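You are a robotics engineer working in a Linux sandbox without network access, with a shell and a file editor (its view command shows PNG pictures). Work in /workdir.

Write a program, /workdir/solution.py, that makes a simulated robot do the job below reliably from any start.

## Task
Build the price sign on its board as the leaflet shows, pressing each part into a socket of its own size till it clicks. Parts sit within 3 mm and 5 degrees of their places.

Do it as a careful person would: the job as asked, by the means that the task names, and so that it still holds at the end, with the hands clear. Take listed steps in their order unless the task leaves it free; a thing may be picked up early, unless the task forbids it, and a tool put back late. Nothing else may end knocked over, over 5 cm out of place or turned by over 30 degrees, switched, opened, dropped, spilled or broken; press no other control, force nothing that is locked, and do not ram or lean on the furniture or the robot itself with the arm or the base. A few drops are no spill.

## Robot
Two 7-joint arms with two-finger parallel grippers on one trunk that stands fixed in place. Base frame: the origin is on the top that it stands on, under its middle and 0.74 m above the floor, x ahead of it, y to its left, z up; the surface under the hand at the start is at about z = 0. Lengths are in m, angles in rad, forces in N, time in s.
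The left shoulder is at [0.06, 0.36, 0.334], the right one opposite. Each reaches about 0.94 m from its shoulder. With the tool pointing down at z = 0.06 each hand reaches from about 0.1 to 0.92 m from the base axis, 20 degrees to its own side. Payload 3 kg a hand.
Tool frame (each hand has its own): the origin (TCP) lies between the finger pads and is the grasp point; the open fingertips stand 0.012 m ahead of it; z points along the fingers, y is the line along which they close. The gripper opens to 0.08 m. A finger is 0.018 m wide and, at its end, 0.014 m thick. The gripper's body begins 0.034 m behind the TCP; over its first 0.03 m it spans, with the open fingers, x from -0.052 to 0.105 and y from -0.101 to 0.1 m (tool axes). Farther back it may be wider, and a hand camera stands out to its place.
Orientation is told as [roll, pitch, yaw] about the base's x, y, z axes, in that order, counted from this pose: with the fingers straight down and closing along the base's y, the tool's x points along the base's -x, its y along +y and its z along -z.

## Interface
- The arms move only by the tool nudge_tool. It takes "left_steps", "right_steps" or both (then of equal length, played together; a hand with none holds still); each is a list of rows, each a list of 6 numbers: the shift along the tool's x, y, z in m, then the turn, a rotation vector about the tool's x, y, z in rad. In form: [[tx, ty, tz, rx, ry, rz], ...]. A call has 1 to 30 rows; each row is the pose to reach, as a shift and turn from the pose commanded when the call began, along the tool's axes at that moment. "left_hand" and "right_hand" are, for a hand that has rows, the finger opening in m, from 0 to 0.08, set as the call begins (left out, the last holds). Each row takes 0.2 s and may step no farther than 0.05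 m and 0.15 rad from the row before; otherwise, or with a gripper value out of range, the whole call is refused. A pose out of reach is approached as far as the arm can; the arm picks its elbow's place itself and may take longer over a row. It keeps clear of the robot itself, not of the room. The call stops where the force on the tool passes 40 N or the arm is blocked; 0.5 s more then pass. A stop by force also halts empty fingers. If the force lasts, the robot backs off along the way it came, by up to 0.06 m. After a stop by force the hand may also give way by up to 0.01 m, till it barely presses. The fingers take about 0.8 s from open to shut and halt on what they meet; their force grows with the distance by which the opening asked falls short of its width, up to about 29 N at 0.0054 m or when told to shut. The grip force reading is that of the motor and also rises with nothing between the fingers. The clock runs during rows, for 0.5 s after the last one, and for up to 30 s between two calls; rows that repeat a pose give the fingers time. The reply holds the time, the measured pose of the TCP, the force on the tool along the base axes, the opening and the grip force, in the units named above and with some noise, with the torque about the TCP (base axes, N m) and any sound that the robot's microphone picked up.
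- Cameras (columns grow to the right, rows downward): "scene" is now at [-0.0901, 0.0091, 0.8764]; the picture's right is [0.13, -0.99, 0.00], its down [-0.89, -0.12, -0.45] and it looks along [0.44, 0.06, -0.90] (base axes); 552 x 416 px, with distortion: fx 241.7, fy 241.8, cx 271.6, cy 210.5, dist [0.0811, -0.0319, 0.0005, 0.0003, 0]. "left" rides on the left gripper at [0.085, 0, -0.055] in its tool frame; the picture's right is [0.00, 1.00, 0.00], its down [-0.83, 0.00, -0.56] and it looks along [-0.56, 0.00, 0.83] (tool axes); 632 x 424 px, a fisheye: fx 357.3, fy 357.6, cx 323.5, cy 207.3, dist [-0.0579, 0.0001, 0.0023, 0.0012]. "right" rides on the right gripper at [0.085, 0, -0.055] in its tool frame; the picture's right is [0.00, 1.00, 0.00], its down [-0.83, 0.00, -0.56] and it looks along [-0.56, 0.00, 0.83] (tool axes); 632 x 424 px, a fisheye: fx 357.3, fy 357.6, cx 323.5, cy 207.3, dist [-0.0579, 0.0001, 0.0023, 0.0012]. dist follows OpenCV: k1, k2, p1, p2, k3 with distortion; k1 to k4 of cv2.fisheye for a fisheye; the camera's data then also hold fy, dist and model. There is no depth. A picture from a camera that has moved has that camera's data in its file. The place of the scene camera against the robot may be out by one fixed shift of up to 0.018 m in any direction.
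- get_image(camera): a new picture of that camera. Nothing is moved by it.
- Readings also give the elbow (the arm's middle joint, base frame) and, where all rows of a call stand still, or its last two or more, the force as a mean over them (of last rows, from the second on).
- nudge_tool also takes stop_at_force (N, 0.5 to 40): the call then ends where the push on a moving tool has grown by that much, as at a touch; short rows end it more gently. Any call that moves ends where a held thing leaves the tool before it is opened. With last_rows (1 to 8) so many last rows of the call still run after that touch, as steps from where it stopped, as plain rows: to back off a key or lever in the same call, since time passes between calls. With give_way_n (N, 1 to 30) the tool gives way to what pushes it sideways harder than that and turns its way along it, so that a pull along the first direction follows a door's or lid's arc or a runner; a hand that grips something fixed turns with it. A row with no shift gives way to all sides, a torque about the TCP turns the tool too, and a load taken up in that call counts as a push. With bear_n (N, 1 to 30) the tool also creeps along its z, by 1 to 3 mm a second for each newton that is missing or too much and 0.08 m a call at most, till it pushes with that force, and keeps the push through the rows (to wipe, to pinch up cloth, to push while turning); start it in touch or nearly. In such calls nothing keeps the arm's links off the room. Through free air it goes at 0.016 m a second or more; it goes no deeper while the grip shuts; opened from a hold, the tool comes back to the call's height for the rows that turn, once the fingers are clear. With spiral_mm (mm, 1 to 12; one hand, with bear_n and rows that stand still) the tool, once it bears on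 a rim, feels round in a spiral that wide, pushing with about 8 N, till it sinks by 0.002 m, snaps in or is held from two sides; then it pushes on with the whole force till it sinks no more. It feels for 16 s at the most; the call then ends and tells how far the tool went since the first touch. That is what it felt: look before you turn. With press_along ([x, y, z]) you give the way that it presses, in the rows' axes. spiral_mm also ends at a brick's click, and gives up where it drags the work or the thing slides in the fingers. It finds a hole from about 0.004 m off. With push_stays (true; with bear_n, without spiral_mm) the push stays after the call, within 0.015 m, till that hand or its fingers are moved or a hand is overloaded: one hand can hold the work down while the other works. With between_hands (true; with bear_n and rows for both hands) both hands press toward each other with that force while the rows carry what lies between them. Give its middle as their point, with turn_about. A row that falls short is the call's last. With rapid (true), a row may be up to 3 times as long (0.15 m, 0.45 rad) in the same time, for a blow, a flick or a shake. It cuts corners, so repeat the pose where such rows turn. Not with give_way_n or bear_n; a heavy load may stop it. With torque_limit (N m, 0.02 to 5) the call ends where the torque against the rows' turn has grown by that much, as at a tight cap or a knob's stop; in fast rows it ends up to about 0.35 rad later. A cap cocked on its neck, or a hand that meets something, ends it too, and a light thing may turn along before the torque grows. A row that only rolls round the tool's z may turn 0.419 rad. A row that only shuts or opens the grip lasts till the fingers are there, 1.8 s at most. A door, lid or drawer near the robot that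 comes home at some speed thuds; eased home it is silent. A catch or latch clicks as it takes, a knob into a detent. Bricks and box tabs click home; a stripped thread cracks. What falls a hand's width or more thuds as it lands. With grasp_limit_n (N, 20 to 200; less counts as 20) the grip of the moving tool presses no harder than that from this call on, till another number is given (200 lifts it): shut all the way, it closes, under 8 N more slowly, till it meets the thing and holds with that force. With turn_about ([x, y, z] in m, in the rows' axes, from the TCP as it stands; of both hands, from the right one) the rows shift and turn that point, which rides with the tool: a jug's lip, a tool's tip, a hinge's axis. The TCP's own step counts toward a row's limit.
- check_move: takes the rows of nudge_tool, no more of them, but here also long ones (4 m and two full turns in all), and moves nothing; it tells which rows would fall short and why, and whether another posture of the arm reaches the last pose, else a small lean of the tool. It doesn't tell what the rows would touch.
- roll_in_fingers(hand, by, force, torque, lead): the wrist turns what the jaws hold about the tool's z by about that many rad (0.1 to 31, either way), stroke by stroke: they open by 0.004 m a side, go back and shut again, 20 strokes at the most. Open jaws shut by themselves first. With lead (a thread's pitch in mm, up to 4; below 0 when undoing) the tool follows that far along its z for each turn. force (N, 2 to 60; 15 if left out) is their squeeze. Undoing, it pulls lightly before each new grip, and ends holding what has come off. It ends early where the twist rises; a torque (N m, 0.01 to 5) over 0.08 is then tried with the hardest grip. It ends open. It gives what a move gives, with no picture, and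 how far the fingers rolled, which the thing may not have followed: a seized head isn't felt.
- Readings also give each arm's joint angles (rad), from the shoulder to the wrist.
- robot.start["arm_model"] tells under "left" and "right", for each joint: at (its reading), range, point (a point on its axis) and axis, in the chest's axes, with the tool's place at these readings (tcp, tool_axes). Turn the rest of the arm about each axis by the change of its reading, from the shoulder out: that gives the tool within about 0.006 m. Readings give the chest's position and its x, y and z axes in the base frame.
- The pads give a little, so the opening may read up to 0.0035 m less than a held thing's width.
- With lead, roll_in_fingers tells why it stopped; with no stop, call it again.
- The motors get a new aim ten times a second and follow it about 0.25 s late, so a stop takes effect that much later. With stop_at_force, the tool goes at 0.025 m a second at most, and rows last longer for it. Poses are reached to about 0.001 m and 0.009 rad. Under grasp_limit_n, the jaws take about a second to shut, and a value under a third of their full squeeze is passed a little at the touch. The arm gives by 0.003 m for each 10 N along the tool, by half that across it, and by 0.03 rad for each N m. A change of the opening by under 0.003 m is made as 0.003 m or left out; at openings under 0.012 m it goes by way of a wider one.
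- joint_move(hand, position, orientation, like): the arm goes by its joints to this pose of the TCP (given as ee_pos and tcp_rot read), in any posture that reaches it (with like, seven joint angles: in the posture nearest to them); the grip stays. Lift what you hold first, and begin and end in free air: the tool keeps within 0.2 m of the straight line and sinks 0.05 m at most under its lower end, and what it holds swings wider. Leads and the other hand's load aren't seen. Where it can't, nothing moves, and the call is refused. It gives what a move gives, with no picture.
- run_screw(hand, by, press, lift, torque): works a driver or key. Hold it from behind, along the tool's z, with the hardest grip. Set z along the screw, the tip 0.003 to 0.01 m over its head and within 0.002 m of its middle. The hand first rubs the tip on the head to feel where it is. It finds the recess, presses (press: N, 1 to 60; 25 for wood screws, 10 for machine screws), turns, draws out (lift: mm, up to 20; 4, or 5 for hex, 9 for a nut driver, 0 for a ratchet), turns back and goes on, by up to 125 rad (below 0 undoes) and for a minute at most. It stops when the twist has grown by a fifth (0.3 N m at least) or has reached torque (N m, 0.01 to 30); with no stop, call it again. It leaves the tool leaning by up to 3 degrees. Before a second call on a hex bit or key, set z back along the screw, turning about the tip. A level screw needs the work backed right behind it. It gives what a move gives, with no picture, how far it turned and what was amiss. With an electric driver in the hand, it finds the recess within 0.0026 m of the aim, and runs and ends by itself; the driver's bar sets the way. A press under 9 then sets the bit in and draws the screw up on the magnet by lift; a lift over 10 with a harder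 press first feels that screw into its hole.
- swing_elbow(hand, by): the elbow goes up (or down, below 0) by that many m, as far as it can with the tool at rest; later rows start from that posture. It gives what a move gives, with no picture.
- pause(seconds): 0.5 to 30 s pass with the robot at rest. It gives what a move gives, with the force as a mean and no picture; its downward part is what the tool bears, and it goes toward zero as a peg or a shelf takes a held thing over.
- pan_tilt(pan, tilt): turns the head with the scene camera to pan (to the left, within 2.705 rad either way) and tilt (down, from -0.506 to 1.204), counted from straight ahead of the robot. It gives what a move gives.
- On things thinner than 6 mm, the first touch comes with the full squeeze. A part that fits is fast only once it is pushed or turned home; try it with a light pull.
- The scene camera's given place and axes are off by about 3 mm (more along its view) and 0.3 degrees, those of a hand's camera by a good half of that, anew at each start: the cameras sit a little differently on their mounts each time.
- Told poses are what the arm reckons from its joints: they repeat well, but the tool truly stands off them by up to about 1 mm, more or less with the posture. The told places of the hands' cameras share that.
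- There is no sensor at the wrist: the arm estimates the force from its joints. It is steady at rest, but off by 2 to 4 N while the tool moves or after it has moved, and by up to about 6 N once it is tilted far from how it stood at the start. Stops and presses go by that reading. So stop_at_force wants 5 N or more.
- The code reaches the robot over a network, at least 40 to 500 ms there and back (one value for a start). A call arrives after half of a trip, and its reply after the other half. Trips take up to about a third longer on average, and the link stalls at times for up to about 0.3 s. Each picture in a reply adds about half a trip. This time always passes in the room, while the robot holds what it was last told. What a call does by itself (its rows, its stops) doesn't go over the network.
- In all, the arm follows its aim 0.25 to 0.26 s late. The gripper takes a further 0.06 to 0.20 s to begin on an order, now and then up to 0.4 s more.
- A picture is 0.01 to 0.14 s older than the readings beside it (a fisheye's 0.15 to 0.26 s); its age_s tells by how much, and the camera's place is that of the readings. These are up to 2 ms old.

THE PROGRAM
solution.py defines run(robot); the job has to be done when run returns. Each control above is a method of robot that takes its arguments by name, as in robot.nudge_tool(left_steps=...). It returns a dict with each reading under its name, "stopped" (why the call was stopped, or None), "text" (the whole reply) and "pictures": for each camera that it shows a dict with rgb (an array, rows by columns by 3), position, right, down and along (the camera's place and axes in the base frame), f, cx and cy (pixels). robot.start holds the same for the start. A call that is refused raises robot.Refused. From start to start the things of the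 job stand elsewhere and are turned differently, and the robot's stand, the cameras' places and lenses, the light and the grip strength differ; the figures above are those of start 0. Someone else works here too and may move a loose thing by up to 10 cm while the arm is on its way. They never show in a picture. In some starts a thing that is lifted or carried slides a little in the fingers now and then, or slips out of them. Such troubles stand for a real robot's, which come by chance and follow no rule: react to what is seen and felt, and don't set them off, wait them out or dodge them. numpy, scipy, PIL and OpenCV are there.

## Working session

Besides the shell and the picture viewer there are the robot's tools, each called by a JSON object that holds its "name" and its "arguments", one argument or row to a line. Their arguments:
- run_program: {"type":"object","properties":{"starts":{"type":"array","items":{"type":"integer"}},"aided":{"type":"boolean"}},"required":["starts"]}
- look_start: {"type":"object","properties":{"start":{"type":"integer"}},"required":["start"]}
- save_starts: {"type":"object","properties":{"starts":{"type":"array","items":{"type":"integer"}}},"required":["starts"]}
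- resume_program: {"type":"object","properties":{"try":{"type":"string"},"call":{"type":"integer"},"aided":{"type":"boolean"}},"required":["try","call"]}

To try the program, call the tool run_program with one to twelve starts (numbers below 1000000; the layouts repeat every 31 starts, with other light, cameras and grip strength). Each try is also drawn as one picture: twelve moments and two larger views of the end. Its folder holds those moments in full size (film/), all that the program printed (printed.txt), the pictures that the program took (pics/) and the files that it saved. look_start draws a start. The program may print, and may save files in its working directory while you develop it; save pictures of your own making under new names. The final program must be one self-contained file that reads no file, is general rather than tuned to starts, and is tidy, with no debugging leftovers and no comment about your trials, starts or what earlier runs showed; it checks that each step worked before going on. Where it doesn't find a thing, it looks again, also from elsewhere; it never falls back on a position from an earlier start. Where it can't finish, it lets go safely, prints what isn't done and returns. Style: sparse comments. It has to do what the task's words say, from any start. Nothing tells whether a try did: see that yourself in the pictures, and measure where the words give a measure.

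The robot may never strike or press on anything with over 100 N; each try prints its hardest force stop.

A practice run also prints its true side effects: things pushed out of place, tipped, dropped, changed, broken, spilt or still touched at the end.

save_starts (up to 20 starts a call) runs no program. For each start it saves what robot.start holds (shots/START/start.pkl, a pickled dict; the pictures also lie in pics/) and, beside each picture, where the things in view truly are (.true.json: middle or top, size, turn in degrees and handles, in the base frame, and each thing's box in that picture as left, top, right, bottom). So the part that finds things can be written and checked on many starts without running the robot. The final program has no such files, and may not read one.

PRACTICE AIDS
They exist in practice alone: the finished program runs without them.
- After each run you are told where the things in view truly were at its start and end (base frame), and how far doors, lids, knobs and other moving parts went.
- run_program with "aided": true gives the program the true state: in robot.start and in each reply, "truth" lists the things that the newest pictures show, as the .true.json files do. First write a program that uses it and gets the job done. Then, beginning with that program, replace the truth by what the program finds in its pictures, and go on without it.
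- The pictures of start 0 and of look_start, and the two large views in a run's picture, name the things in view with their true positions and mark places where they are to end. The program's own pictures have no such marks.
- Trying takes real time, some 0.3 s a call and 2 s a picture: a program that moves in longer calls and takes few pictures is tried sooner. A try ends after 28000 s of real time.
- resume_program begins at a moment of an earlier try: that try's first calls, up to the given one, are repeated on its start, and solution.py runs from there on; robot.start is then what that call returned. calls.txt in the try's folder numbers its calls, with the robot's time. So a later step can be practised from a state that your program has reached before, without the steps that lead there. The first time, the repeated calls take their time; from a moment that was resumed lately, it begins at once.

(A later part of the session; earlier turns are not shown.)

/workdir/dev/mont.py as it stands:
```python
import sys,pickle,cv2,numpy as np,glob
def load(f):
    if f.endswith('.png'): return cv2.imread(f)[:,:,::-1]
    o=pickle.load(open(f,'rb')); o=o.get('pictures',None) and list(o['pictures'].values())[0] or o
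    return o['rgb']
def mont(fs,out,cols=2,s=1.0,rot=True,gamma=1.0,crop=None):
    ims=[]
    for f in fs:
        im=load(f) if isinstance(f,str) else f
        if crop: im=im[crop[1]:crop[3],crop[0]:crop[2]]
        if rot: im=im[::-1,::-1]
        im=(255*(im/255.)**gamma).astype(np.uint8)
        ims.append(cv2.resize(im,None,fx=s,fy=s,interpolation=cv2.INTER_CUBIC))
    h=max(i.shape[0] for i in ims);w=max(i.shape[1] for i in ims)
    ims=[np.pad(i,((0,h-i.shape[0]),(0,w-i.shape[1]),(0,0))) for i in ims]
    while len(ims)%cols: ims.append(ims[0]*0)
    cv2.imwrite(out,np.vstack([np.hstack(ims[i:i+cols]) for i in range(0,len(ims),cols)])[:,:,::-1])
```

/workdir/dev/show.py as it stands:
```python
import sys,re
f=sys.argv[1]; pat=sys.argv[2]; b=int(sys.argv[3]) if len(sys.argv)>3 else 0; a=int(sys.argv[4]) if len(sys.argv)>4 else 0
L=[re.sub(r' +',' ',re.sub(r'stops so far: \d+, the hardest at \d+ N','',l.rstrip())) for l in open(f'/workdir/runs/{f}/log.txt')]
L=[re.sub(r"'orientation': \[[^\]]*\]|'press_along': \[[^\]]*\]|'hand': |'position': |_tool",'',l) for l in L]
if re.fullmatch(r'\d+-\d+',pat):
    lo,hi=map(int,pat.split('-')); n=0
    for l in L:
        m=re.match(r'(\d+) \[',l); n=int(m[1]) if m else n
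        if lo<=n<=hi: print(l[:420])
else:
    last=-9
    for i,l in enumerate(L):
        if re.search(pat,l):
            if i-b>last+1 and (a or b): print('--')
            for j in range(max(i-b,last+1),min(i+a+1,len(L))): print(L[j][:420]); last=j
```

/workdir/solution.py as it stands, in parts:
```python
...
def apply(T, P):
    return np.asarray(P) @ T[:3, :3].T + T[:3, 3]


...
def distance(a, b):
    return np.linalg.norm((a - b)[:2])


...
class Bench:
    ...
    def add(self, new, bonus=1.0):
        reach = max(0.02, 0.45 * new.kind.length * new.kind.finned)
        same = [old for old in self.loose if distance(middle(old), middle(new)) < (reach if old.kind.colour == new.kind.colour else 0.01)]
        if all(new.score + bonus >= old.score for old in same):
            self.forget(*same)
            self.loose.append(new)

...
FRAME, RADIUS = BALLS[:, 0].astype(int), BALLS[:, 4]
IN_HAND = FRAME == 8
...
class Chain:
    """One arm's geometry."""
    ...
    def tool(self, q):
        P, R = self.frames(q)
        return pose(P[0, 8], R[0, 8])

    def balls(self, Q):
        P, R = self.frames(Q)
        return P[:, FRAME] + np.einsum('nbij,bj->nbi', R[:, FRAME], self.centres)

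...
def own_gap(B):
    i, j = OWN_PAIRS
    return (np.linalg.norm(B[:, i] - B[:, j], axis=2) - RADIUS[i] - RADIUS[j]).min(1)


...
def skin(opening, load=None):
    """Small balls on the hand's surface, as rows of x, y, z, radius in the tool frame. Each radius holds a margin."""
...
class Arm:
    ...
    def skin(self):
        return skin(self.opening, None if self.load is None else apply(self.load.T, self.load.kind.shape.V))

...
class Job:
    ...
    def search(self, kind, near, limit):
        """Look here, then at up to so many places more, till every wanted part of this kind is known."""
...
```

{"name": "run_program", "arguments": {
  "starts": [32,33,34,35,37,38,39,41,45,46,49,50]
}}

```text
start 32: the program ran to its end; ended at 1039 s after 663 calls; force stops 0; side effects: none; picture: runs/026_start32/film.png
truly, at the start (base frame, m): sign board middle [0.332, 0.01, 0.012], turned -90.0 degrees; short red bar middle [0.147, -0.024, 0.007], turned 156.0 degrees; short red bar middle [0.545, 0.265, 0.007], turned -82.0 degrees; short red bar middle [0.274, 0.198, 0.007], turned -65.0 degrees; long red bar middle [0.204, 0.31, 0.007], turned -69.0 degrees; long red bar middle [0.096, 0.127, 0.007], turned 79.0 degrees; long red bar middle [0.368, 0.277, 0.007], turned 117.0 degrees; long red bar middle [0.374, 0.431, 0.007], turned 119.0 degrees; short green bar middle [0.304, -0.231, 0.006], turned -62.0 degrees; short green bar middle [0.293, -0.314, 0.006], turned 101.0 degrees; short green bar middle [0.349, -0.42, 0.006], turned -54.0 degrees; long green bar middle [0.184, -0.143, 0.006], turned 152.0 degrees; long green bar middle [0.381, -0.166, 0.006], turned -151.0 degrees; long green bar middle [0.483, -0.09, 0.006], turned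 -100.0 degrees; long green bar middle [0.173, -0.265, 0.006], turned -151.0 degrees; yellow dot middle [0.454, 0.293, 0.007], turned -22.0 degrees
truly, at the end (base frame, m): sign board middle [0.329, 0.009, 0.012], turned -90.0 degrees; short red bar middle [0.316, 0.076, 0.027], turned 90.0 degrees; short red bar middle [0.248, 0.076, 0.027], turned 89.0 degrees; short red bar middle [0.383, 0.075, 0.027], turned 89.0 degrees; long red bar middle [0.282, 0.103, 0.027], turned -91.0 degrees; long red bar middle [0.349, 0.048, 0.027], turned -90.0 degrees; long red bar middle [0.281, 0.049, 0.027], turned 90.0 degrees; long red bar middle [0.35, 0.102, 0.027], turned 90.0 degrees; short green bar middle [0.354, -0.033, 0.027], turned 90.0 degrees; short green bar middle [0.246, -0.032, 0.027], turned 90.0 degrees; short green bar middle [0.3, -0.032, 0.027], turned 90.0 degrees; long green bar middle [0.326, -0.055, 0.027], turned -90.0 degrees; long green bar middle [0.327, -0.011, 0.027], turned -90.0 degrees; long green bar middle [0.272, -0.054, 0.027], turned -90.0 degrees; long green bar middle [0.273, -0.01, 0.027], turned -91.0 degrees; yellow dot middle [0.247, 0.018, 0.027], turned 180.0 degrees
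Trying again: the short red bar is not where it was
Trying again: the long red bar lies otherwise than it seemed
Trying again: the short green bar slipped out
The sign is built.

start 33: the program ran to its end; ended at 1214 s after 716 calls; force stops 0; side effects: none; picture: runs/026_start33/film.png
truly, at the start (base frame, m): sign board middle [0.31, 0.11, 0.012], turned -90.0 degrees; short red bar middle [0.515, 0.36, 0.007], turned -47.0 degrees; short red bar middle [0.403, 0.447, 0.007], turned -95.0 degrees; short red bar middle [0.487, 0.134, 0.007], turned -165.0 degrees; long red bar middle [0.368, 0.335, 0.007], turned 173.0 degrees; long red bar middle [0.159, 0.256, 0.007], turned 82.0 degrees; long red bar middle [0.342, 0.499, 0.007], turned -157.0 degrees; long red bar middle [0.287, 0.324, 0.007], turned 43.0 degrees; short green bar middle [0.388, -0.09, 0.006], turned -156.0 degrees; short green bar middle [0.489, -0.194, 0.006], turned 95.0 degrees; short green bar middle [0.157, 0.114, 0.006], turned 66.0 degrees; long green bar middle [0.168, -0.141, 0.006], turned 26.0 degrees; long green bar middle [0.188, -0.217, 0.006], turned 161.0 degrees; long green bar middle [0.221, -0.08, 0.006], turned 88.0 degrees; long green bar middle [0.145, 0.046, 0.006], turned 85.0 degrees; yellow dot middle [0.5, 0.234, 0.007], turned -136.0 degrees
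truly, at the end (base frame, m): sign board middle [0.309, 0.105, 0.012], turned -88.0 degrees; short red bar middle [0.225, 0.169, 0.027], turned -88.0 degrees; short red bar middle [0.361, 0.172, 0.027], turned 92.0 degrees; short red bar middle [0.293, 0.17, 0.027], turned -88.0 degrees; long red bar middle [0.328, 0.144, 0.027], turned 92.0 degrees; long red bar middle [0.259, 0.197, 0.027], turned -88.0 degrees; long red bar middle [0.26, 0.143, 0.027], turned 91.0 degrees; long red bar middle [0.327, 0.198, 0.027], turned 92.0 degrees; short green bar middle [0.281, 0.062, 0.027], turned -88.0 degrees; short green bar middle [0.335, 0.064, 0.027], turned 92.0 degrees; short green bar middle [0.227, 0.061, 0.027], turned 91.0 degrees; long green bar middle [0.308, 0.085, 0.027], turned -88.0 degrees; long green bar middle [0.254, 0.083, 0.027], turned -88.0 degrees; long green bar middle [0.309, 0.041, 0.027], turned -88.0 degrees; long green bar middle [0.255, 0.039, 0.027], turned 91.0 degrees; yellow dot middle [0.227, 0.111, 0.027], turned -180.0 degrees
Trying again: the long red bar lies otherwise than it seemed
The sign is built.

start 34: the program ran to its end; ended at 1103 s after 707 calls; force stops 2, the hardest at 40 N; side effects: none; picture: runs/026_start34/film.png
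truly, at the start (base frame, m): sign board middle [0.325, 0.0, 0.012], turned -90.0 degrees; short red bar middle [0.15, 0.197, 0.007], turned -42.0 degrees; short red bar middle [0.32, 0.316, 0.007], turned -122.0 degrees; short red bar middle [0.303, 0.183, 0.007], turned 23.0 degrees; long red bar middle [0.487, 0.026, 0.007], turned 0.0 degrees; long red bar middle [0.562, 0.274, 0.007], turned -69.0 degrees; long red bar middle [0.435, 0.34, 0.007], turned -58.0 degrees; long red bar middle [0.382, 0.187, 0.007], turned 152.0 degrees; short green bar middle [0.463, -0.042, 0.006], turned -167.0 degrees; short green bar middle [0.316, -0.158, 0.006], turned -161.0 degrees; short green bar middle [0.415, -0.349, 0.006], turned -83.0 degrees; long green bar middle [0.18, -0.174, 0.006], turned 103.0 degrees; long green bar middle [0.49, -0.113, 0.006], turned 78.0 degrees; long green bar middle [0.313, -0.291, 0.006], turned -32.0 degrees; long green bar middle [0.368, -0.212, 0.006], turned -80.0 degrees; yellow dot middle [0.424, 0.275, 0.007], turned -74.0 degrees
truly, at the end (base frame, m): sign board middle [0.319, 0.001, 0.012], turned -89.0 degrees; short red bar middle [0.236, 0.066, 0.027], turned 91.0 degrees; short red bar middle [0.372, 0.068, 0.027], turned 90.0 degrees; short red bar middle [0.304, 0.067, 0.027], turned 91.0 degrees; long red bar middle [0.338, 0.094, 0.027], turned -90.0 degrees; long red bar middle [0.27, 0.094, 0.027], turned 91.0 degrees; long red bar middle [0.338, 0.04, 0.027], turned 91.0 degrees; long red bar middle [0.27, 0.04, 0.027], turned 90.0 degrees; short green bar middle [0.236, -0.042, 0.027], turned 91.0 degrees; short green bar middle [0.29, -0.041, 0.027], turned 91.0 degrees; short green bar middle [0.344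, -0.041, 0.027], turned -89.0 degrees; long green bar middle [0.317, -0.019, 0.027], turned -89.0 degrees; long green bar middle [0.263, -0.02, 0.027], turned -90.0 degrees; long green bar middle [0.317, -0.063, 0.027], turned 91.0 degrees; long green bar middle [0.263, -0.064, 0.027], turned -89.0 degrees; yellow dot middle [0.237, 0.008, 0.027], turned -178.0 degrees
Trying again: the short red bar is not where it was
Trying again: the long red bar slipped out
Trying again: the long red bar slipped out
Trying again: the long red bar lies otherwise than it seemed
Trying again: the long green bar lies otherwise than it seemed
The sign is built.

start 35: the program ran to its end; ended at 1110 s after 597 calls; force stops 0; side effects: none; picture: runs/026_start35/film.png
truly, at the start (base frame, m): sign board middle [0.295, 0.003, 0.012], turned -90.0 degrees; short red bar middle [0.288, 0.215, 0.007], turned -7.0 degrees; short red bar middle [0.148, 0.127, 0.007], turned 62.0 degrees; short red bar middle [0.459, -0.017, 0.007], turned 72.0 degrees; long red bar middle [0.366, 0.214, 0.007], turned -137.0 degrees; long red bar middle [0.068, 0.171, 0.007], turned -58.0 degrees; long red bar middle [0.447, 0.322, 0.007], turned -17.0 degrees; long red bar middle [0.497, 0.09, 0.007], turned 161.0 degrees; short green bar middle [0.293, -0.192, 0.006], turned -24.0 degrees; short green bar middle [0.464, -0.398, 0.006], turned 98.0 degrees; short green bar middle [0.266, -0.374, 0.006], turned 5.0 degrees; long green bar middle [0.09, -0.065, 0.006], turned -32.0 degrees; long green bar middle [0.439, -0.305, 0.006], turned -17.0 degrees; long green bar middle [0.437, -0.214, 0.006], turned -122.0 degrees; long green bar middle [0.457, -0.136, 0.006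], turned 54.0 degrees; yellow dot middle [0.267, 0.338, 0.007], turned -29.0 degrees
truly, at the end (base frame, m): sign board middle [0.288, 0.005, 0.012], turned -90.0 degrees; short red bar middle [0.343, 0.07, 0.027], turned 90.0 degrees; short red bar middle [0.207, 0.071, 0.027], turned 89.0 degrees; short red bar middle [0.275, 0.071, 0.027], turned 89.0 degrees; long red bar middle [0.309, 0.098, 0.027], turned 90.0 degrees; long red bar middle [0.24, 0.044, 0.027], turned 89.0 degrees; long red bar middle [0.241, 0.098, 0.027], turned 90.0 degrees; long red bar middle [0.308, 0.044, 0.027], turned 89.0 degrees; short green bar middle [0.313, -0.037, 0.027], turned 90.0 degrees; short green bar middle [0.205, -0.037, 0.027], turned 89.0 degrees; short green bar middle [0.259, -0.037, 0.027], turned 90.0 degrees; long green bar middle [0.286, -0.015, 0.027], turned -91.0 degrees; long green bar middle [0.286, -0.059, 0.027], turned -90.0 degrees; long green bar middle [0.232, -0.015, 0.027], turned -90.0 degrees; long green bar middle [0.232, -0.059, 0.027], turned -90.0 degrees; yellow dot middle [0.206, 0.013, 0.027], turned 0.0 degrees
The sign is built.

start 37: the program ran to its end; ended at 1019 s after 643 calls; force stops 0; side effects: none; picture: runs/026_start37/film.png
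truly, at the start (base frame, m): sign board middle [0.331, 0.024, 0.012], turned -91.0 degrees; short red bar middle [0.167, 0.174, 0.007], turned -141.0 degrees; short red bar middle [0.383, 0.212, 0.007], turned 154.0 degrees; short red bar middle [0.484, -0.081, 0.007], turned 58.0 degrees; long red bar middle [0.307, 0.354, 0.007], turned 152.0 degrees; long red bar middle [0.451, 0.2, 0.007], turned 14.0 degrees; long red bar middle [0.553, 0.296, 0.007], turned 159.0 degrees; long red bar middle [0.411, 0.318, 0.007], turned 46.0 degrees; short green bar middle [0.153, -0.133, 0.006], turned -67.0 degrees; short green bar middle [0.317, -0.194, 0.006], turned -7.0 degrees; short green bar middle [0.174, 0.054, 0.006], turned -118.0 degrees; long green bar middle [0.361, -0.325, 0.006], turned 83.0 degrees; long green bar middle [0.432, -0.388, 0.006], turned -101.0 degrees; long green bar middle [0.119, -0.06, 0.006], turned -76.0 degrees; long green bar middle [0.435, -0.289, 0.006], turned -10.0 degrees; yellow dot middle [0.18, 0.294, 0.007], turned 79.0 degrees
truly, at the end (base frame, m): sign board middle [0.327, 0.027, 0.012], turned -91.0 degrees; short red bar middle [0.314, 0.093, 0.027], turned 88.0 degrees; short red bar middle [0.246, 0.095, 0.027], turned 89.0 degrees; short red bar middle [0.382, 0.092, 0.027], turned 89.0 degrees; long red bar middle [0.28, 0.121, 0.027], turned 89.0 degrees; long red bar middle [0.279, 0.067, 0.027], turned 89.0 degrees; long red bar middle [0.347, 0.066, 0.027], turned 89.0 degrees; long red bar middle [0.348, 0.12, 0.027], turned 89.0 degrees; short green bar middle [0.351, -0.015, 0.027], turned 89.0 degrees; short green bar middle [0.243, -0.013, 0.027], turned 89.0 degrees; short green bar middle [0.297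, -0.014, 0.027], turned 88.0 degrees; long green bar middle [0.324, 0.007, 0.027], turned -91.0 degrees; long green bar middle [0.324, -0.037, 0.027], turned -91.0 degrees; long green bar middle [0.27, 0.008, 0.027], turned -91.0 degrees; long green bar middle [0.27, -0.036, 0.027], turned -91.0 degrees; yellow dot middle [0.245, 0.037, 0.027], turned 179.0 degrees
Trying again: the long red bar slipped out
Trying again: the short green bar is not where it was
Trying again: the fingers missed the yellow dot
The sign is built.

start 38: the program ran to its end; ended at 1318 s after 662 calls; force stops 1, the hardest at 56 N; side effects: none; picture: runs/026_start38/film.png
truly, at the start (base frame, m): sign board middle [0.316, -0.11, 0.012], turned -87.0 degrees; short red bar middle [0.459, -0.062, 0.007], turned -97.0 degrees; short red bar middle [0.351, 0.14, 0.007], turned -95.0 degrees; short red bar middle [0.289, 0.069, 0.007], turned 127.0 degrees; long red bar middle [0.403, 0.314, 0.007], turned 114.0 degrees; long red bar middle [0.225, 0.192, 0.007], turned 93.0 degrees; long red bar middle [0.496, 0.081, 0.007], turned -155.0 degrees; long red bar middle [0.102, 0.02, 0.007], turned 112.0 degrees; short green bar middle [0.462, -0.457, 0.006], turned -4.0 degrees; short green bar middle [0.449, -0.341, 0.006], turned -159.0 degrees; short green bar middle [0.29, -0.302, 0.006], turned 87.0 degrees; long green bar middle [0.359, -0.468, 0.006], turned -80.0 degrees; long green bar middle [0.299, -0.396, 0.006], turned -151.0 degrees; long green bar middle [0.14, -0.44, 0.006], turned -65.0 degrees; long green bar middle [0.063, -0.221, 0.006], turned -50.0 degrees; yellow dot middle [0.286, 0.146, 0.007], turned -153.0 degrees
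truly, at the end (base frame, m): sign board middle [0.307, -0.105, 0.012], turned -89.0 degrees; short red bar middle [0.224, -0.04, 0.027], turned 90.0 degrees; short red bar middle [0.292, -0.039, 0.027], turned 92.0 degrees; short red bar middle [0.36, -0.038, 0.027], turned 91.0 degrees; long red bar middle [0.327, -0.065, 0.027], turned 91.0 degrees; long red bar middle [0.258, -0.013, 0.027], turned 91.0 degrees; long red bar middle [0.326, -0.011, 0.027], turned 91.0 degrees; long red bar middle [0.259, -0.067, 0.027], turned 91.0 degrees; short green bar middle [0.225, -0.148, 0.027], turned 91.0 degrees; short green bar middle [0.279, -0.147, 0.027], turned 91.0 degrees; short green bar middle [0.333, -0.146, 0.027], turned 91.0 degrees; long green bar middle [0.306, -0.125, 0.027], turned -89.0 degrees; long green bar middle [0.252, -0.126, 0.027], turned 91.0 degrees; long green bar middle [0.253, -0.17, 0.027], turned -89.0 degrees; long green bar middle [0.307, -0.169, 0.027], turned 92.0 degrees; yellow dot middle [0.225, -0.098, 0.027], turned -179.0 degrees
Trying again: the fingers missed the long green bar
The sign is built.

start 39: the program ran to its end; ended at 1061 s after 638 calls; force stops 0; side effects: none; picture: runs/026_start39/film.png
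truly, at the start (base frame, m): sign board middle [0.325, 0.0, 0.012], turned -90.0 degrees; short red bar middle [0.183, 0.112, 0.007], turned 125.0 degrees; short red bar middle [0.319, 0.365, 0.007], turned 107.0 degrees; short red bar middle [0.249, 0.242, 0.007], turned 122.0 degrees; long red bar middle [0.1, 0.169, 0.007], turned 47.0 degrees; long red bar middle [0.472, 0.089, 0.007], turned -65.0 degrees; long red bar middle [0.327, 0.292, 0.007], turned 37.0 degrees; long red bar middle [0.545, 0.292, 0.007], turned 162.0 degrees; short green bar middle [0.109, -0.158, 0.006], turned 146.0 degrees; short green bar middle [0.492, -0.187, 0.006], turned -93.0 degrees; short green bar middle [0.304, -0.177, 0.006], turned -51.0 degrees; long green bar middle [0.297, -0.28, 0.006], turned -15.0 degrees; long green bar middle [0.341, -0.268, 0.006], turned -173.0 degrees; long green bar middle [0.43, -0.302, 0.006], turned -7.0 degrees; long green bar middle [0.392, -0.23, 0.006], turned -169.0 degrees; yellow dot middle [0.364, 0.391, 0.007], turned -65.0 degrees
truly, at the end (base frame, m): sign board middle [0.321, 0.001, 0.012], turned -89.0 degrees; short red bar middle [0.374, 0.068, 0.027], turned 90.0 degrees; short red bar middle [0.238, 0.066, 0.027], turned 91.0 degrees; short red bar middle [0.306, 0.067, 0.027], turned 90.0 degrees; long red bar middle [0.272, 0.04, 0.027], turned 90.0 degrees; long red bar middle [0.34, 0.041, 0.027], turned 91.0 degrees; long red bar middle [0.34, 0.094, 0.027], turned -89.0 degrees; long red bar middle [0.272, 0.094, 0.027], turned 91.0 degrees; short green bar middle [0.292, -0.041, 0.027], turned 91.0 degrees; short green bar middle [0.238, -0.042, 0.027], turned 90.0 degrees; short green bar middle [0.346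, -0.04, 0.027], turned 91.0 degrees; long green bar middle [0.265, -0.063, 0.027], turned -89.0 degrees; long green bar middle [0.319, -0.063, 0.027], turned -89.0 degrees; long green bar middle [0.265, -0.019, 0.027], turned -89.0 degrees; long green bar middle [0.319, -0.019, 0.027], turned -89.0 degrees; yellow dot middle [0.239, 0.008, 0.027], turned -179.0 degrees
The sign is built.

start 41: the program ran to its end; ended at 1208 s after 751 calls; force stops 1, the hardest at 40 N; side effects: none; picture: runs/026_start41/film.png
truly, at the start (base frame, m): sign board middle [0.325, 0.2, 0.012], turned -90.0 degrees; short red bar middle [0.267, 0.438, 0.007], turned 40.0 degrees; short red bar middle [0.204, 0.373, 0.007], turned -152.0 degrees; short red bar middle [0.229, 0.502, 0.007], turned -137.0 degrees; long red bar middle [0.474, 0.151, 0.007], turned 64.0 degrees; long red bar middle [0.397, 0.512, 0.007], turned 166.0 degrees; long red bar middle [0.473, 0.5, 0.007], turned 36.0 degrees; long red bar middle [0.467, 0.264, 0.007], turned 150.0 degrees; short green bar middle [0.382, -0.095, 0.006], turned 168.0 degrees; short green bar middle [0.384, 0.027, 0.006], turned 76.0 degrees; short green bar middle [0.094, 0.127, 0.006], turned -57.0 degrees; long green bar middle [0.464, 0.072, 0.006], turned 148.0 degrees; long green bar middle [0.23, -0.079, 0.006], turned -102.0 degrees; long green bar middle [0.177, 0.149, 0.006], turned 149.0 degrees; long green bar middle [0.51, -0.214, 0.006], turned 151.0 degrees; yellow dot middle [0.346, 0.476, 0.007], turned -120.0 degrees
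truly, at the end (base frame, m): sign board middle [0.322, 0.2, 0.012], turned -91.0 degrees; short red bar middle [0.377, 0.265, 0.027], turned 89.0 degrees; short red bar middle [0.163, 0.307, 0.007], turned -163.0 degrees; short red bar middle [0.309, 0.266, 0.027], turned -91.0 degrees; long red bar middle [0.344, 0.292, 0.027], turned 89.0 degrees; long red bar middle [0.343, 0.238, 0.027], turned 89.0 degrees; long red bar middle [0.275, 0.24, 0.027], turned 89.0 degrees; long red bar middle [0.276, 0.293, 0.027], turned 89.0 degrees; short green bar middle [0.293, 0.158, 0.027], turned 89.0 degrees; short green bar middle [0.347, 0.157, 0.027], turned 89.0 degrees; short green bar middle [0.239, 0.159, 0.027], turned 89.0 degrees; long green bar middle [0.319, 0.136, 0.027], turned 89.0 degrees; long green bar middle [0.265, 0.137, 0.027], turned 89.0 degrees; long green bar middle [0.266, 0.181, 0.027], turned 89.0 degrees; long green bar middle [0.32, 0.18, 0.027], turned -91.0 degrees; yellow dot middle [0.24, 0.209, 0.027], turned 179.0 degrees
Trying again: the fingers missed the short red bar
Trying again: the fingers missed the short red bar
Trying again: the fingers missed the short red bar
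Trying again: the fingers missed the short red bar
Trying again: the fingers missed the short red bar
Trying again: the fingers missed the short red bar
Trying again: the fingers missed the short red bar
Trying again: the fingers missed the short red bar
Trying again: the fingers missed the short red bar
Trying again: the fingers missed the short red bar
Trying again: the fingers missed the short red bar
Trying again: the fingers missed the short red bar
Not done: 1 x short red bar

start 45: the program ran to its end; ended at 1088 s after 683 calls; force stops 0; side effects: none; picture: runs/026_start45/film.png
truly, at the start (base frame, m): sign board middle [0.255, -0.011, 0.012], turned -93.0 degrees; short red bar middle [0.107, 0.222, 0.007], turned -75.0 degrees; short red bar middle [0.113, 0.144, 0.007], turned -91.0 degrees; short red bar middle [0.214, 0.177, 0.007], turned -134.0 degrees; long red bar middle [0.378, 0.322, 0.007], turned -42.0 degrees; long red bar middle [0.457, 0.29, 0.007], turned -78.0 degrees; long red bar middle [0.459, 0.035, 0.007], turned -133.0 degrees; long red bar middle [0.377, 0.234, 0.007], turned 8.0 degrees; short green bar middle [0.537, -0.227, 0.006], turned 56.0 degrees; short green bar middle [0.271, -0.404, 0.006], turned 110.0 degrees; short green bar middle [0.482, -0.2, 0.006], turned -86.0 degrees; long green bar middle [0.466, -0.143, 0.006], turned 91.0 degrees; long green bar middle [0.386, -0.286, 0.006], turned -36.0 degrees; long green bar middle [0.527, -0.362, 0.006], turned 69.0 degrees; long green bar middle [0.344, -0.212, 0.006], turned -163.0 degrees; yellow dot middle [0.452, -0.022, 0.007], turned -147.0 degrees
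truly, at the end (base frame, m): sign board middle [0.273, -0.009, 0.012], turned -93.0 degrees; short red bar middle [0.195, 0.061, 0.027], turned 88.0 degrees; short red bar middle [0.263, 0.058, 0.027], turned -93.0 degrees; short red bar middle [0.331, 0.054, 0.027], turned 87.0 degrees; long red bar middle [0.298, 0.083, 0.027], turned 87.0 degrees; long red bar middle [0.227, 0.032, 0.027], turned 87.0 degrees; long red bar middle [0.295, 0.029, 0.027], turned -93.0 degrees; long red bar middle [0.23, 0.086, 0.027], turned 87.0 degrees; short green bar middle [0.242, -0.049, 0.027], turned -93.0 degrees; short green bar middle [0.296, -0.052, 0.027], turned 87.0 degrees; short green bar middle [0.188, -0.047, 0.027], turned 87.0 degrees; long green bar middle [0.214, -0.07, 0.027], turned 87.0 degrees; long green bar middle [0.268, -0.073, 0.027], turned -93.0 degrees; long green bar middle [0.27, -0.029, 0.027], turned -93.0 degrees; long green bar middle [0.216, -0.026, 0.027], turned -93.0 degrees; yellow dot middle [0.192, 0.003, 0.027], turned 177.0 degrees
Trying again: the fingers missed the visor
Trying again: the visor slipped out
The sign is built.

start 46: the program ran to its end; ended at 1123 s after 684 calls; force stops 0; side effects: none; picture: runs/026_start46/film.png
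truly, at the start (base frame, m): sign board middle [0.325, 0.1, 0.012], turned -90.0 degrees; short red bar middle [0.389, 0.301, 0.007], turned 85.0 degrees; short red bar middle [0.163, 0.208, 0.007], turned -143.0 degrees; short red bar middle [0.405, 0.385, 0.007], turned 19.0 degrees; long red bar middle [0.569, 0.369, 0.007], turned -60.0 degrees; long red bar middle [0.279, 0.369, 0.007], turned -68.0 degrees; long red bar middle [0.377, 0.469, 0.007], turned 56.0 degrees; long red bar middle [0.477, 0.111, 0.007], turned 43.0 degrees; short green bar middle [0.118, -0.246, 0.006], turned -101.0 degrees; short green bar middle [0.096, 0.066, 0.006], turned 4.0 degrees; short green bar middle [0.384, -0.261, 0.006], turned 147.0 degrees; long green bar middle [0.361, -0.21, 0.006], turned 70.0 degrees; long green bar middle [0.514, -0.19, 0.006], turned 172.0 degrees; long green bar middle [0.172, -0.106, 0.006], turned -20.0 degrees; long green bar middle [0.286, -0.147, 0.006], turned 45.0 degrees; yellow dot middle [0.24, 0.274, 0.007], turned 92.0 degrees
truly, at the end (base frame, m): sign board middle [0.318, 0.1, 0.012], turned -88.0 degrees; short red bar middle [0.234, 0.163, 0.027], turned 92.0 degrees; short red bar middle [0.37, 0.168, 0.027], turned 92.0 degrees; short red bar middle [0.302, 0.165, 0.027], turned -88.0 degrees; long red bar middle [0.267, 0.191, 0.027], turned 92.0 degrees; long red bar middle [0.335, 0.194, 0.027], turned 92.0 degrees; long red bar middle [0.269, 0.137, 0.027], turned 92.0 degrees; long red bar middle [0.337, 0.14, 0.027], turned -88.0 degrees; short green bar middle [0.237, 0.055, 0.027], turned 92.0 degrees; short green bar middle [0.345, 0.059, 0.027], turned 92.0 degrees; short green bar middle [0.291, 0.057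, 0.027], turned 92.0 degrees; long green bar middle [0.263, 0.078, 0.027], turned -88.0 degrees; long green bar middle [0.319, 0.036, 0.027], turned -88.0 degrees; long green bar middle [0.265, 0.034, 0.027], turned -88.0 degrees; long green bar middle [0.317, 0.08, 0.027], turned -88.0 degrees; yellow dot middle [0.236, 0.105, 0.027], turned -179.0 degrees
Trying again: the short red bar is not where it was
Trying again: the fingers missed the long red bar
The sign is built.

start 49: the program ran to its end; ended at 1173 s after 727 calls; force stops 0; side effects: none; picture: runs/026_start49/film.png
truly, at the start (base frame, m): sign board middle [0.325, 0.1, 0.012], turned -90.0 degrees; short red bar middle [0.309, 0.26, 0.007], turned -177.0 degrees; short red bar middle [0.441, 0.265, 0.007], turned 135.0 degrees; short red bar middle [0.32, 0.5, 0.007], turned -157.0 degrees; long red bar middle [0.157, 0.033, 0.007], turned -150.0 degrees; long red bar middle [0.325, 0.34, 0.007], turned 105.0 degrees; long red bar middle [0.218, 0.264, 0.007], turned -77.0 degrees; long red bar middle [0.246, 0.518, 0.007], turned -9.0 degrees; short green bar middle [0.478, 0.072, 0.006], turned -23.0 degrees; short green bar middle [0.122, -0.211, 0.006], turned -71.0 degrees; short green bar middle [0.256, -0.224, 0.006], turned -3.0 degrees; long green bar middle [0.226, -0.134, 0.006], turned 91.0 degrees; long green bar middle [0.124, -0.092, 0.006], turned -70.0 degrees; long green bar middle [0.342, -0.211, 0.006], turned 129.0 degrees; long green bar middle [0.5, -0.201, 0.006], turned 29.0 degrees; yellow dot middle [0.496, 0.204, 0.007], turned 20.0 degrees
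truly, at the end (base frame, m): sign board middle [0.323, 0.099, 0.012], turned -90.0 degrees; short red bar middle [0.241, 0.164, 0.027], turned 90.0 degrees; short red bar middle [0.377, 0.165, 0.027], turned 90.0 degrees; short red bar middle [0.309, 0.165, 0.027], turned -90.0 degrees; long red bar middle [0.343, 0.192, 0.027], turned -90.0 degrees; long red bar middle [0.343, 0.138, 0.027], turned 90.0 degrees; long red bar middle [0.275, 0.137, 0.027], turned 90.0 degrees; long red bar middle [0.275, 0.191, 0.027], turned 90.0 degrees; short green bar middle [0.24, 0.056, 0.027], turned 90.0 degrees; short green bar middle [0.294, 0.056, 0.027], turned 90.0 degrees; short green bar middle [0.348, 0.057, 0.027], turned 90.0 degrees; long green bar middle [0.321, 0.035, 0.027], turned 90.0 degrees; long green bar middle [0.267, 0.078, 0.027], turned 90.0 degrees; long green bar middle [0.267, 0.034, 0.027], turned -90.0 degrees; long green bar middle [0.321, 0.079, 0.027], turned -90.0 degrees; yellow dot middle [0.241, 0.106, 0.027], turned 180.0 degrees
Trying again: the fingers missed the long red bar
Trying again: the long red bar is not where it was
Trying again: the long red bar slipped out
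The sign is built.

start 50: the program ran to its end; ended at 1177 s after 617 calls; force stops 0; side effects: none; picture: runs/026_start50/film.png
truly, at the start (base frame, m): sign board middle [0.252, 0.087, 0.012], turned -96.0 degrees; short red bar middle [0.406, 0.094, 0.007], turned 125.0 degrees; short red bar middle [0.457, 0.292, 0.007], turned 61.0 degrees; short red bar middle [0.552, 0.363, 0.007], turned -168.0 degrees; long red bar middle [0.253, 0.266, 0.007], turned -78.0 degrees; long red bar middle [0.403, 0.244, 0.007], turned -18.0 degrees; long red bar middle [0.287, 0.34, 0.007], turned -48.0 degrees; long red bar middle [0.245, 0.426, 0.007], turned -8.0 degrees; short green bar middle [0.173, -0.177, 0.006], turned -69.0 degrees; short green bar middle [0.524, -0.247, 0.006], turned -156.0 degrees; short green bar middle [0.259, -0.153, 0.006], turned -74.0 degrees; long green bar middle [0.453, -0.102, 0.006], turned 45.0 degrees; long green bar middle [0.337, -0.198, 0.006], turned -113.0 degrees; long green bar middle [0.473, -0.183, 0.006], turned 27.0 degrees; long green bar middle [0.459, -0.331, 0.006], turned -53.0 degrees; yellow dot middle [0.424, 0.409, 0.007], turned 25.0 degrees
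truly, at the end (base frame, m): sign board middle [0.248, 0.084, 0.012], turned -96.0 degrees; short red bar middle [0.309, 0.144, 0.027], turned 84.0 degrees; short red bar middle [0.241, 0.151, 0.027], turned 84.0 degrees; short red bar middle [0.174, 0.158, 0.027], turned 84.0 degrees; long red bar middle [0.278, 0.174, 0.027], turned 84.0 degrees; long red bar middle [0.272, 0.121, 0.027], turned 84.0 degrees; long red bar middle [0.205, 0.128, 0.027], turned 84.0 degrees; long red bar middle [0.21, 0.182, 0.027], turned 84.0 degrees; short green bar middle [0.161, 0.051, 0.027], turned 84.0 degrees; short green bar middle [0.269, 0.04, 0.027], turned 84.0 degrees; short green bar middle [0.215, 0.045, 0.027], turned 84.0 degrees; long green bar middle [0.244, 0.064, 0.027], turned 84.0 degrees; long green bar middle [0.19, 0.07, 0.027], turned -96.0 degrees; long green bar middle [0.239, 0.021, 0.027], turned -96.0 degrees; long green bar middle [0.186, 0.026, 0.027], turned -96.0 degrees; yellow dot middle [0.167, 0.101, 0.027], turned 174.0 degrees
The sign is built.
```

View /workdir/runs/026_start45/film.png

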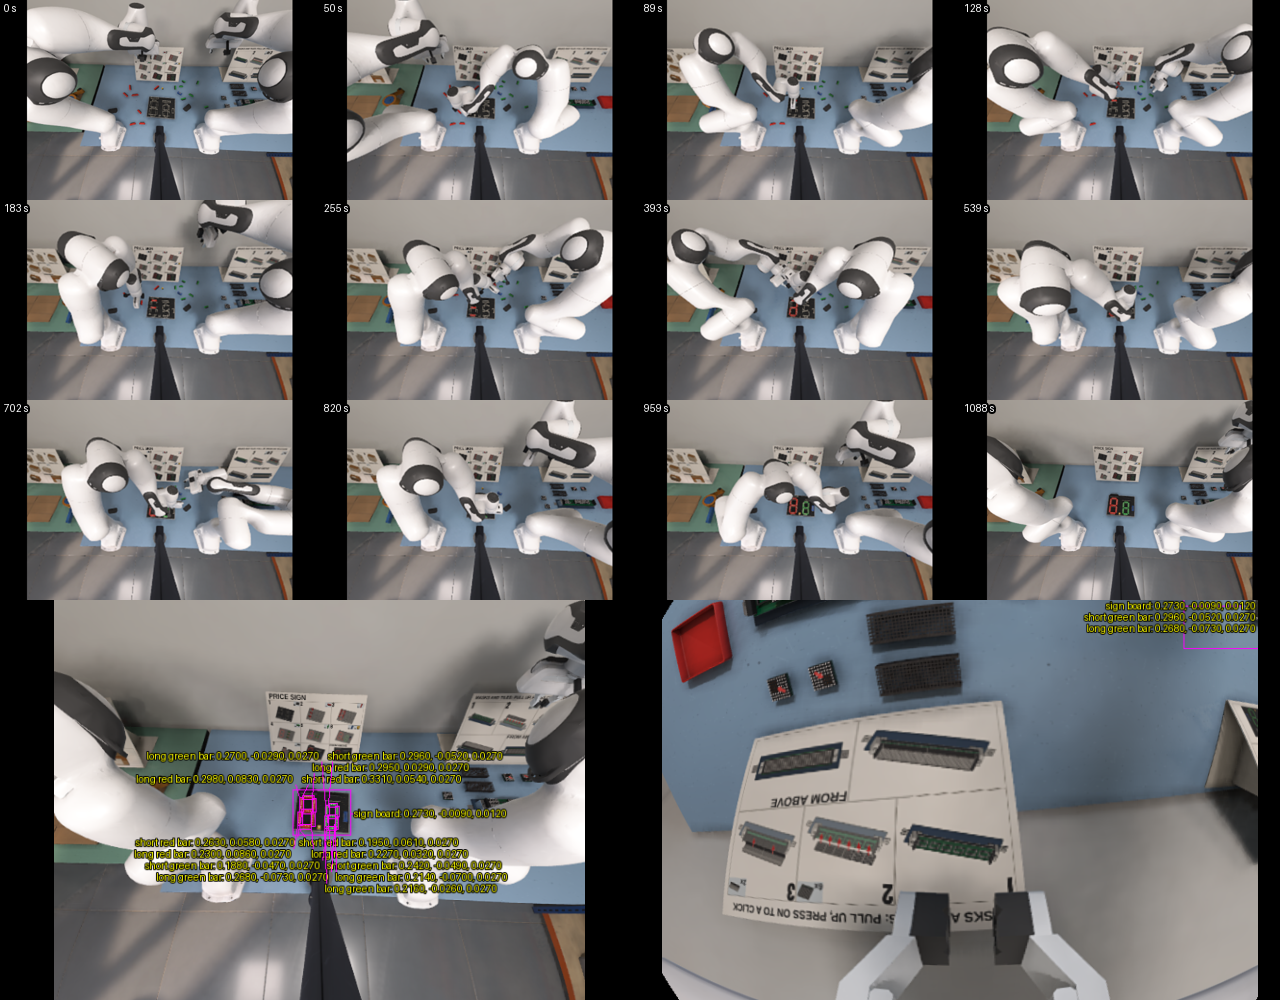

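```bash
cd /workdir; ls runs/026_start45/film; python3 dev/show.py 026_start41 'pick TROUBLE' 12 0 | sed -E "s/q=\[[^]]*\]//; s/'(left|right)_steps': //; s/ -> t=[0-9.]+//; s/hand out of reach, approached as far as the arm can//" | grep -E "choose|note|stop_at|hand': 0.0\}|short by" | cut -c1-260 | head -64
```

```text
00_0s.png
01_50s.png
02_89s.png
03_128s.png
04_183s.png
05_255s.png
06_393s.png
07_539s.png
08_702s.png
09_820s.png
10_959s.png
11_1088s.png
 # note (0.2s) short red bar/0 [203.78 372.46 7. ] -152 s=0.62 | loose 17 strays 7
89 [340] nudge {'2 rows to [-0.74 -0.55 34.52 -2.4 1. 4.73]', 'stop_at_force': 12} p=[208.2 374.3 17.8]  F=[4.9, -1.9, -0.6] w=0.0321 g=0.1
91 [342] nudge {'5 rows to [0. 0. 0. 0. 0. 0.]', 'left_hand': 0.0} p=[208.1 374.2 17.8]  F=[4.9, 0.3, 0.5] w=0.0 g=19.6
 # choose (0.4s) ==== left cost 6.79 short red bar/0 [161.41 306.04 7. ] -163 s=0.78 spot [ 210. 2.55 7. 0. 2221.44 2221.44]
 # note (0.2s) short red bar/0 [164.2 308.03 7. ] -163 s=0.59 | loose 17 strays 7
103 [375] nudge {'2 rows to [ 0.38 -0.24 35.08 -3.4 1. -3.3 ]', 'stop_at_force': 12} p=[191.3 316.2 34.1]  F=[3.6, 0.7, 0.8] w=0.0319 g=0.2 left : row 2 (row 2: the arm would meet the robot's body; short by 0.019 m and 0.0 rad)
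 # choose (0.8s) ==== left cost 9.78 short red bar/0 [161.02 306.29 7. ] -163 s=0.73 spot [ 201.51 6.06 7. 729.01 1759.99 1759.99]
 # note (0.3s) short red bar/0 [163.98 307.53 7. ] -163 s=0.57 | loose 17 strays 7
114 [406] nudge {'2 rows to [ 0.24 0.49 34.58 -5.54 0.01 3.46]', 'stop_at_force': 12} p=[190.1 315.2 33.5]  F=[5.8, 0.6, 0.0] w=0.0317 g=0.0 left : row 2 (row 2: the arm would meet the robot's body; short by 0.017 m and 0.0 rad)
 # choose (1.5s) ==== left cost 12.85 short red bar/0 [161.15 306.58 7. ] -163 s=0.76 spot [ 201.51 6.06 7. 729.01 1759.99 1759.99]
 # note (0.3s) short red bar/0 [164.21 307.88 7. ] -163 s=0.60 | loose 17 strays 7
127 [436] nudge {'2 rows to [-0.68 0.2 34.66 0.82 1. 1.95]', 'stop_at_force': 12} p=[190.8 316. 34.1]  F=[5.0, -0.2, -0.4] w=0.0321 g=0.0 left : row 2 (row 2: the arm would meet the robot's body; short by 0.019 m and 0.0 rad)
 # choose (1.2s) ==== left cost 15.79 short red bar/0 [161.27 307.02 7. ] -163 s=0.71 spot [ 201.51 6.06 7. 729.01 1759.99 1759.99]
 # note (0.3s) short red bar/0 [164.06 307.58 7. ] -163 s=0.58 | loose 17 strays 7
140 [477] nudge {'2 rows to [-0.44 1.04 34.97 -5.02 -0. -2.42]', 'stop_at_force': 12} p=[190.8 314.9 34.7]  F=[4.6, 1.2, 3.1] w=0.0315 g=0.1 left : row 2 (row 2: the arm would meet the robot's body; short by 0.019 m and 0.0 rad)
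 # choose (1.1s) ==== left cost 18.83 short red bar/0 [161.5 306.41 7. ] -163 s=0.71 spot [ 288. 14.55 7. 1209.2 1209.2 1209.2 ]
 # note (0.2s) short red bar/0 [164.1 307.63 7. ] -163 s=0.61 | loose 17 strays 7
151 [510] nudge {'2 rows to [ 0.29 0.06 35. -5.2 1.01 4.26]', 'stop_at_force': 12} p=[190.4 315.8 34.2]  F=[3.8, 0.0, 0.9] w=0.0323 g=0.0 left : row 2 (row 2: the arm would meet the robot's body; short by 0.019 m and 0.0 rad)
 # choose (0.9s) ==== left cost 21.87 short red bar/0 [161.05 306.7 7. ] -163 s=0.74 spot [ 201.51 6.06 7. 729.01 1759.99 1759.99]
 # note (0.2s) short red bar/0 [164.28 307.55 7. ] -163 s=0.61 | loose 17 strays 7
162 [531] nudge {'2 rows to [-0.31 0.29 35.32 -3.76 -2. 0.58]', 'stop_at_force': 12} p=[190.4 315.6 34.3]  F=[3.7, 0.7, 0.5] w=0.0323 g=0.0 left : row 2 (row 2: the arm would meet the robot's body; short by 0.019 m and 0.0 rad)
 # choose (1.2s) ==== left cost 25.55 short red bar/0 [161.04 306.26 7. ] -163 s=0.75 spot [ 291.51 -6.97 7. 1482.19 613.94 613.94]
 # note (0.3s) short red bar/0 [164.45 308.04 7. ] -163 s=0.59 | loose 17 strays 7
173 [560] nudge {'2 rows to [-0.18 -0.74 34.61 3.12 -2. -2.08]', 'stop_at_force': 12} p=[190.6 315.9 34.8]  F=[3.4, 0.7, 1.0] w=0.0315 g=0.1 left : row 2 (row 2: the arm would meet the robot's body; short by 0.018 m and 0.0 rad)
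 # choose (1.4s) ==== left cost 27.67 short red bar/0 [161.24 306.85 7. ] -163 s=0.76 spot [ 261.51 6.06 7. 729.01 1759.99 1759.99]
 # note (0.2s) short red bar/0 [164.21 308.02 7. ] -163 s=0.61 | loose 17 strays 7
184 [598] nudge {'2 rows to [ 0.13 -0.17 36.05 1.49 1. -1.2 ]', 'stop_at_force': 12} p=[190.2 316.2 33.1]  F=[3.5, 0.5, 0.6] w=0.0319 g=0.0 left : row 2 (row 2: the arm would meet the robot's body; short by 0.018 m and 0.0 rad)
 # choose (1.5s) ==== left cost 30.80 short red bar/0 [161.32 306.86 7. ] -163 s=0.75 spot [ 291.51 6.06 7. 729.01 1759.99 1759.99]
 # note (0.2s) short red bar/0 [164.57 308. 7. ] -163 s=0.58 | loose 17 strays 7
197 [624] nudge {'2 rows to [ 0.64 0.13 35.17 -0.11 0. -0.27]', 'stop_at_force': 12} p=[190.5 315.6 32. ]  F=[4.3, 0.8, -0.1] w=0.0321 g=0.0 left : row 2 (row 2: the arm would meet the robot's body; short by 0.017 m and 0.0 rad)
 # choose (1.2s) ==== left cost 34.22 short red bar/0 [160.68 308.26 7. ] -163 s=0.71 spot [ 228. 14.55 7. 1209.2 1209.2 1209.2 ]
 # note (0.3s) short red bar/0 [164.29 307.88 7. ] -163 s=0.58 | loose 17 strays 7
209 [652] nudge {'2 rows to [-0. 0.14 34.28 -2.06 2. -0.14]', 'stop_at_force': 12} p=[190.7 315.2 33.3]  F=[4.1, -0.5, 1.9] w=0.0315 g=0.0 left : row 2 (row 2: the arm would meet the robot's body; short by 0.017 m and 0.0 rad)
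 # choose (1.4s) ==== left cost 36.83 short red bar/0 [160.95 307.8 7. ] -163 s=0.74 spot [ 201.51 6.06 7. 729.01 1759.99 1759.99]
 # note (0.2s) short red bar/0 [164.55 308.04 7. ] -164 s=0.60 | loose 17 strays 7
221 [690] nudge {'2 rows to [ 0.53 -0.08 35.06 5.08 -3.01 2.55]', 'stop_at_force': 12} p=[190.8 314.8 32.5]  F=[3.5, 1.2, 1.0] w=0.0325 g=0.0 left : row 2 (row 2: the arm would meet the robot's body; short by 0.017 m and 0.0 rad)
```

```bash
cd /workdir/dev; cat > keep.py <<'E'
from common import *
import re
seen=set()
for f in sorted(glob.glob('/workdir/runs/0[12][0-9]_*/log.txt')):
    for l in open(f):
        if "would meet" in l and 'q=[' in l:
            s='left' if 'left_steps' in l else 'right'; c=Chain(s); q=np.array(re.search(r'q=\[([^\]]*)\]',l)[1].split(),float); w=float(re.search(r' w=([\d.]+)',l)[1])
            p=np.array(re.search(r'p=\[([^\]]*)\]',l)[1].split(),float)/1e3
            T=c.tool(q); T[:3,3]=p; h=skin(w); H=apply(T,h[:,:3])
            key=(f,tuple((p*50).round()))
            if key in seen: continue
            seen.add(key)
            o=min((Chain('left'),Chain('right')),key=lambda k:distance(k.base,p)); D=H-o.base
            d=np.hypot(D[:,0],D[:,1])-h[:,3]; i=d.argmin(); B=c.balls(q)[0]; dl=np.hypot(*(B-o.base)[:,:2].T)-RADIUS; dl[FRAME<5]=9; dl[IN_HAND]=9; j=dl.argmin()
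            print(f.split('/')[3],l.split()[0],s[0],o.side[0],re.search(r'would meet ([^;]*)',l)[1][-10:],'r',round(d[i]*1e3),'z',round(H[i,2]*1e3),'az',round(np.degrees(np.arctan2(D[i,1],D[i,0]))),'pt',(h[i,:3]*1e3).round(),'| link',j,round(dl[j]*1e3),round(B[j,2]*1e3),'own',(own_gap(B[None])*1e3).round(),'tilt',round(np.arccos(-T[2,2]),2))
E
python3 keep.py; grep -l check_move /workdir/runs/*/solution.py | head
```

```text
024_start5 306 r r bot's body r 94 z 94 az -43 pt [-46.   7. -52.] | link 27 121 158 own [48.] tilt 0.29
025_start11 141 r l bot's body r 105 z 90 az -24 pt [-46.   7. -52.] | link 27 137 142 own [137.] tilt 0.39
025_start12 750 l l bot's body r 93 z 93 az 76 pt [-46.  -7. -52.] | link 27 124 148 own [50.] tilt 0.4
025_start12 773 l l bot's body r 94 z 123 az 65 pt [-46.   7. -52.] | link 28 117 179 own [37.] tilt 0.3
025_start12 783 l l bot's body r 96 z 33 az 45 pt [  8. -42.  10.] | link 27 176 105 own [37.] tilt 1.0
025_start25 903 l l bot's body r 92 z 19 az 29 pt [ 8. 28. 10.] | link 28 158 94 own [33.] tilt 0.92
025_start9 290 r l bot's body r 97 z 135 az -33 pt [ 20.  90. -62.] | link 23 145 300 own [152.] tilt 0.34
026_start38 423 r r bot's body r 94 z 102 az -47 pt [-46.   7. -52.] | link 27 116 164 own [40.] tilt 0.3
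026_start41 103 l l bot's body r 104 z 99 az 22 pt [-20. -90. -62.] | link 27 134 156 own [53.] tilt 0.39
/workdir/runs/006_start3/solution.py
/workdir/runs/007_start3/solution.py
/workdir/runs/011_start3/solution.py
/workdir/runs/015_start4/solution.py
/workdir/runs/021_start11/solution.py
/workdir/runs/023_start16/solution.py
```

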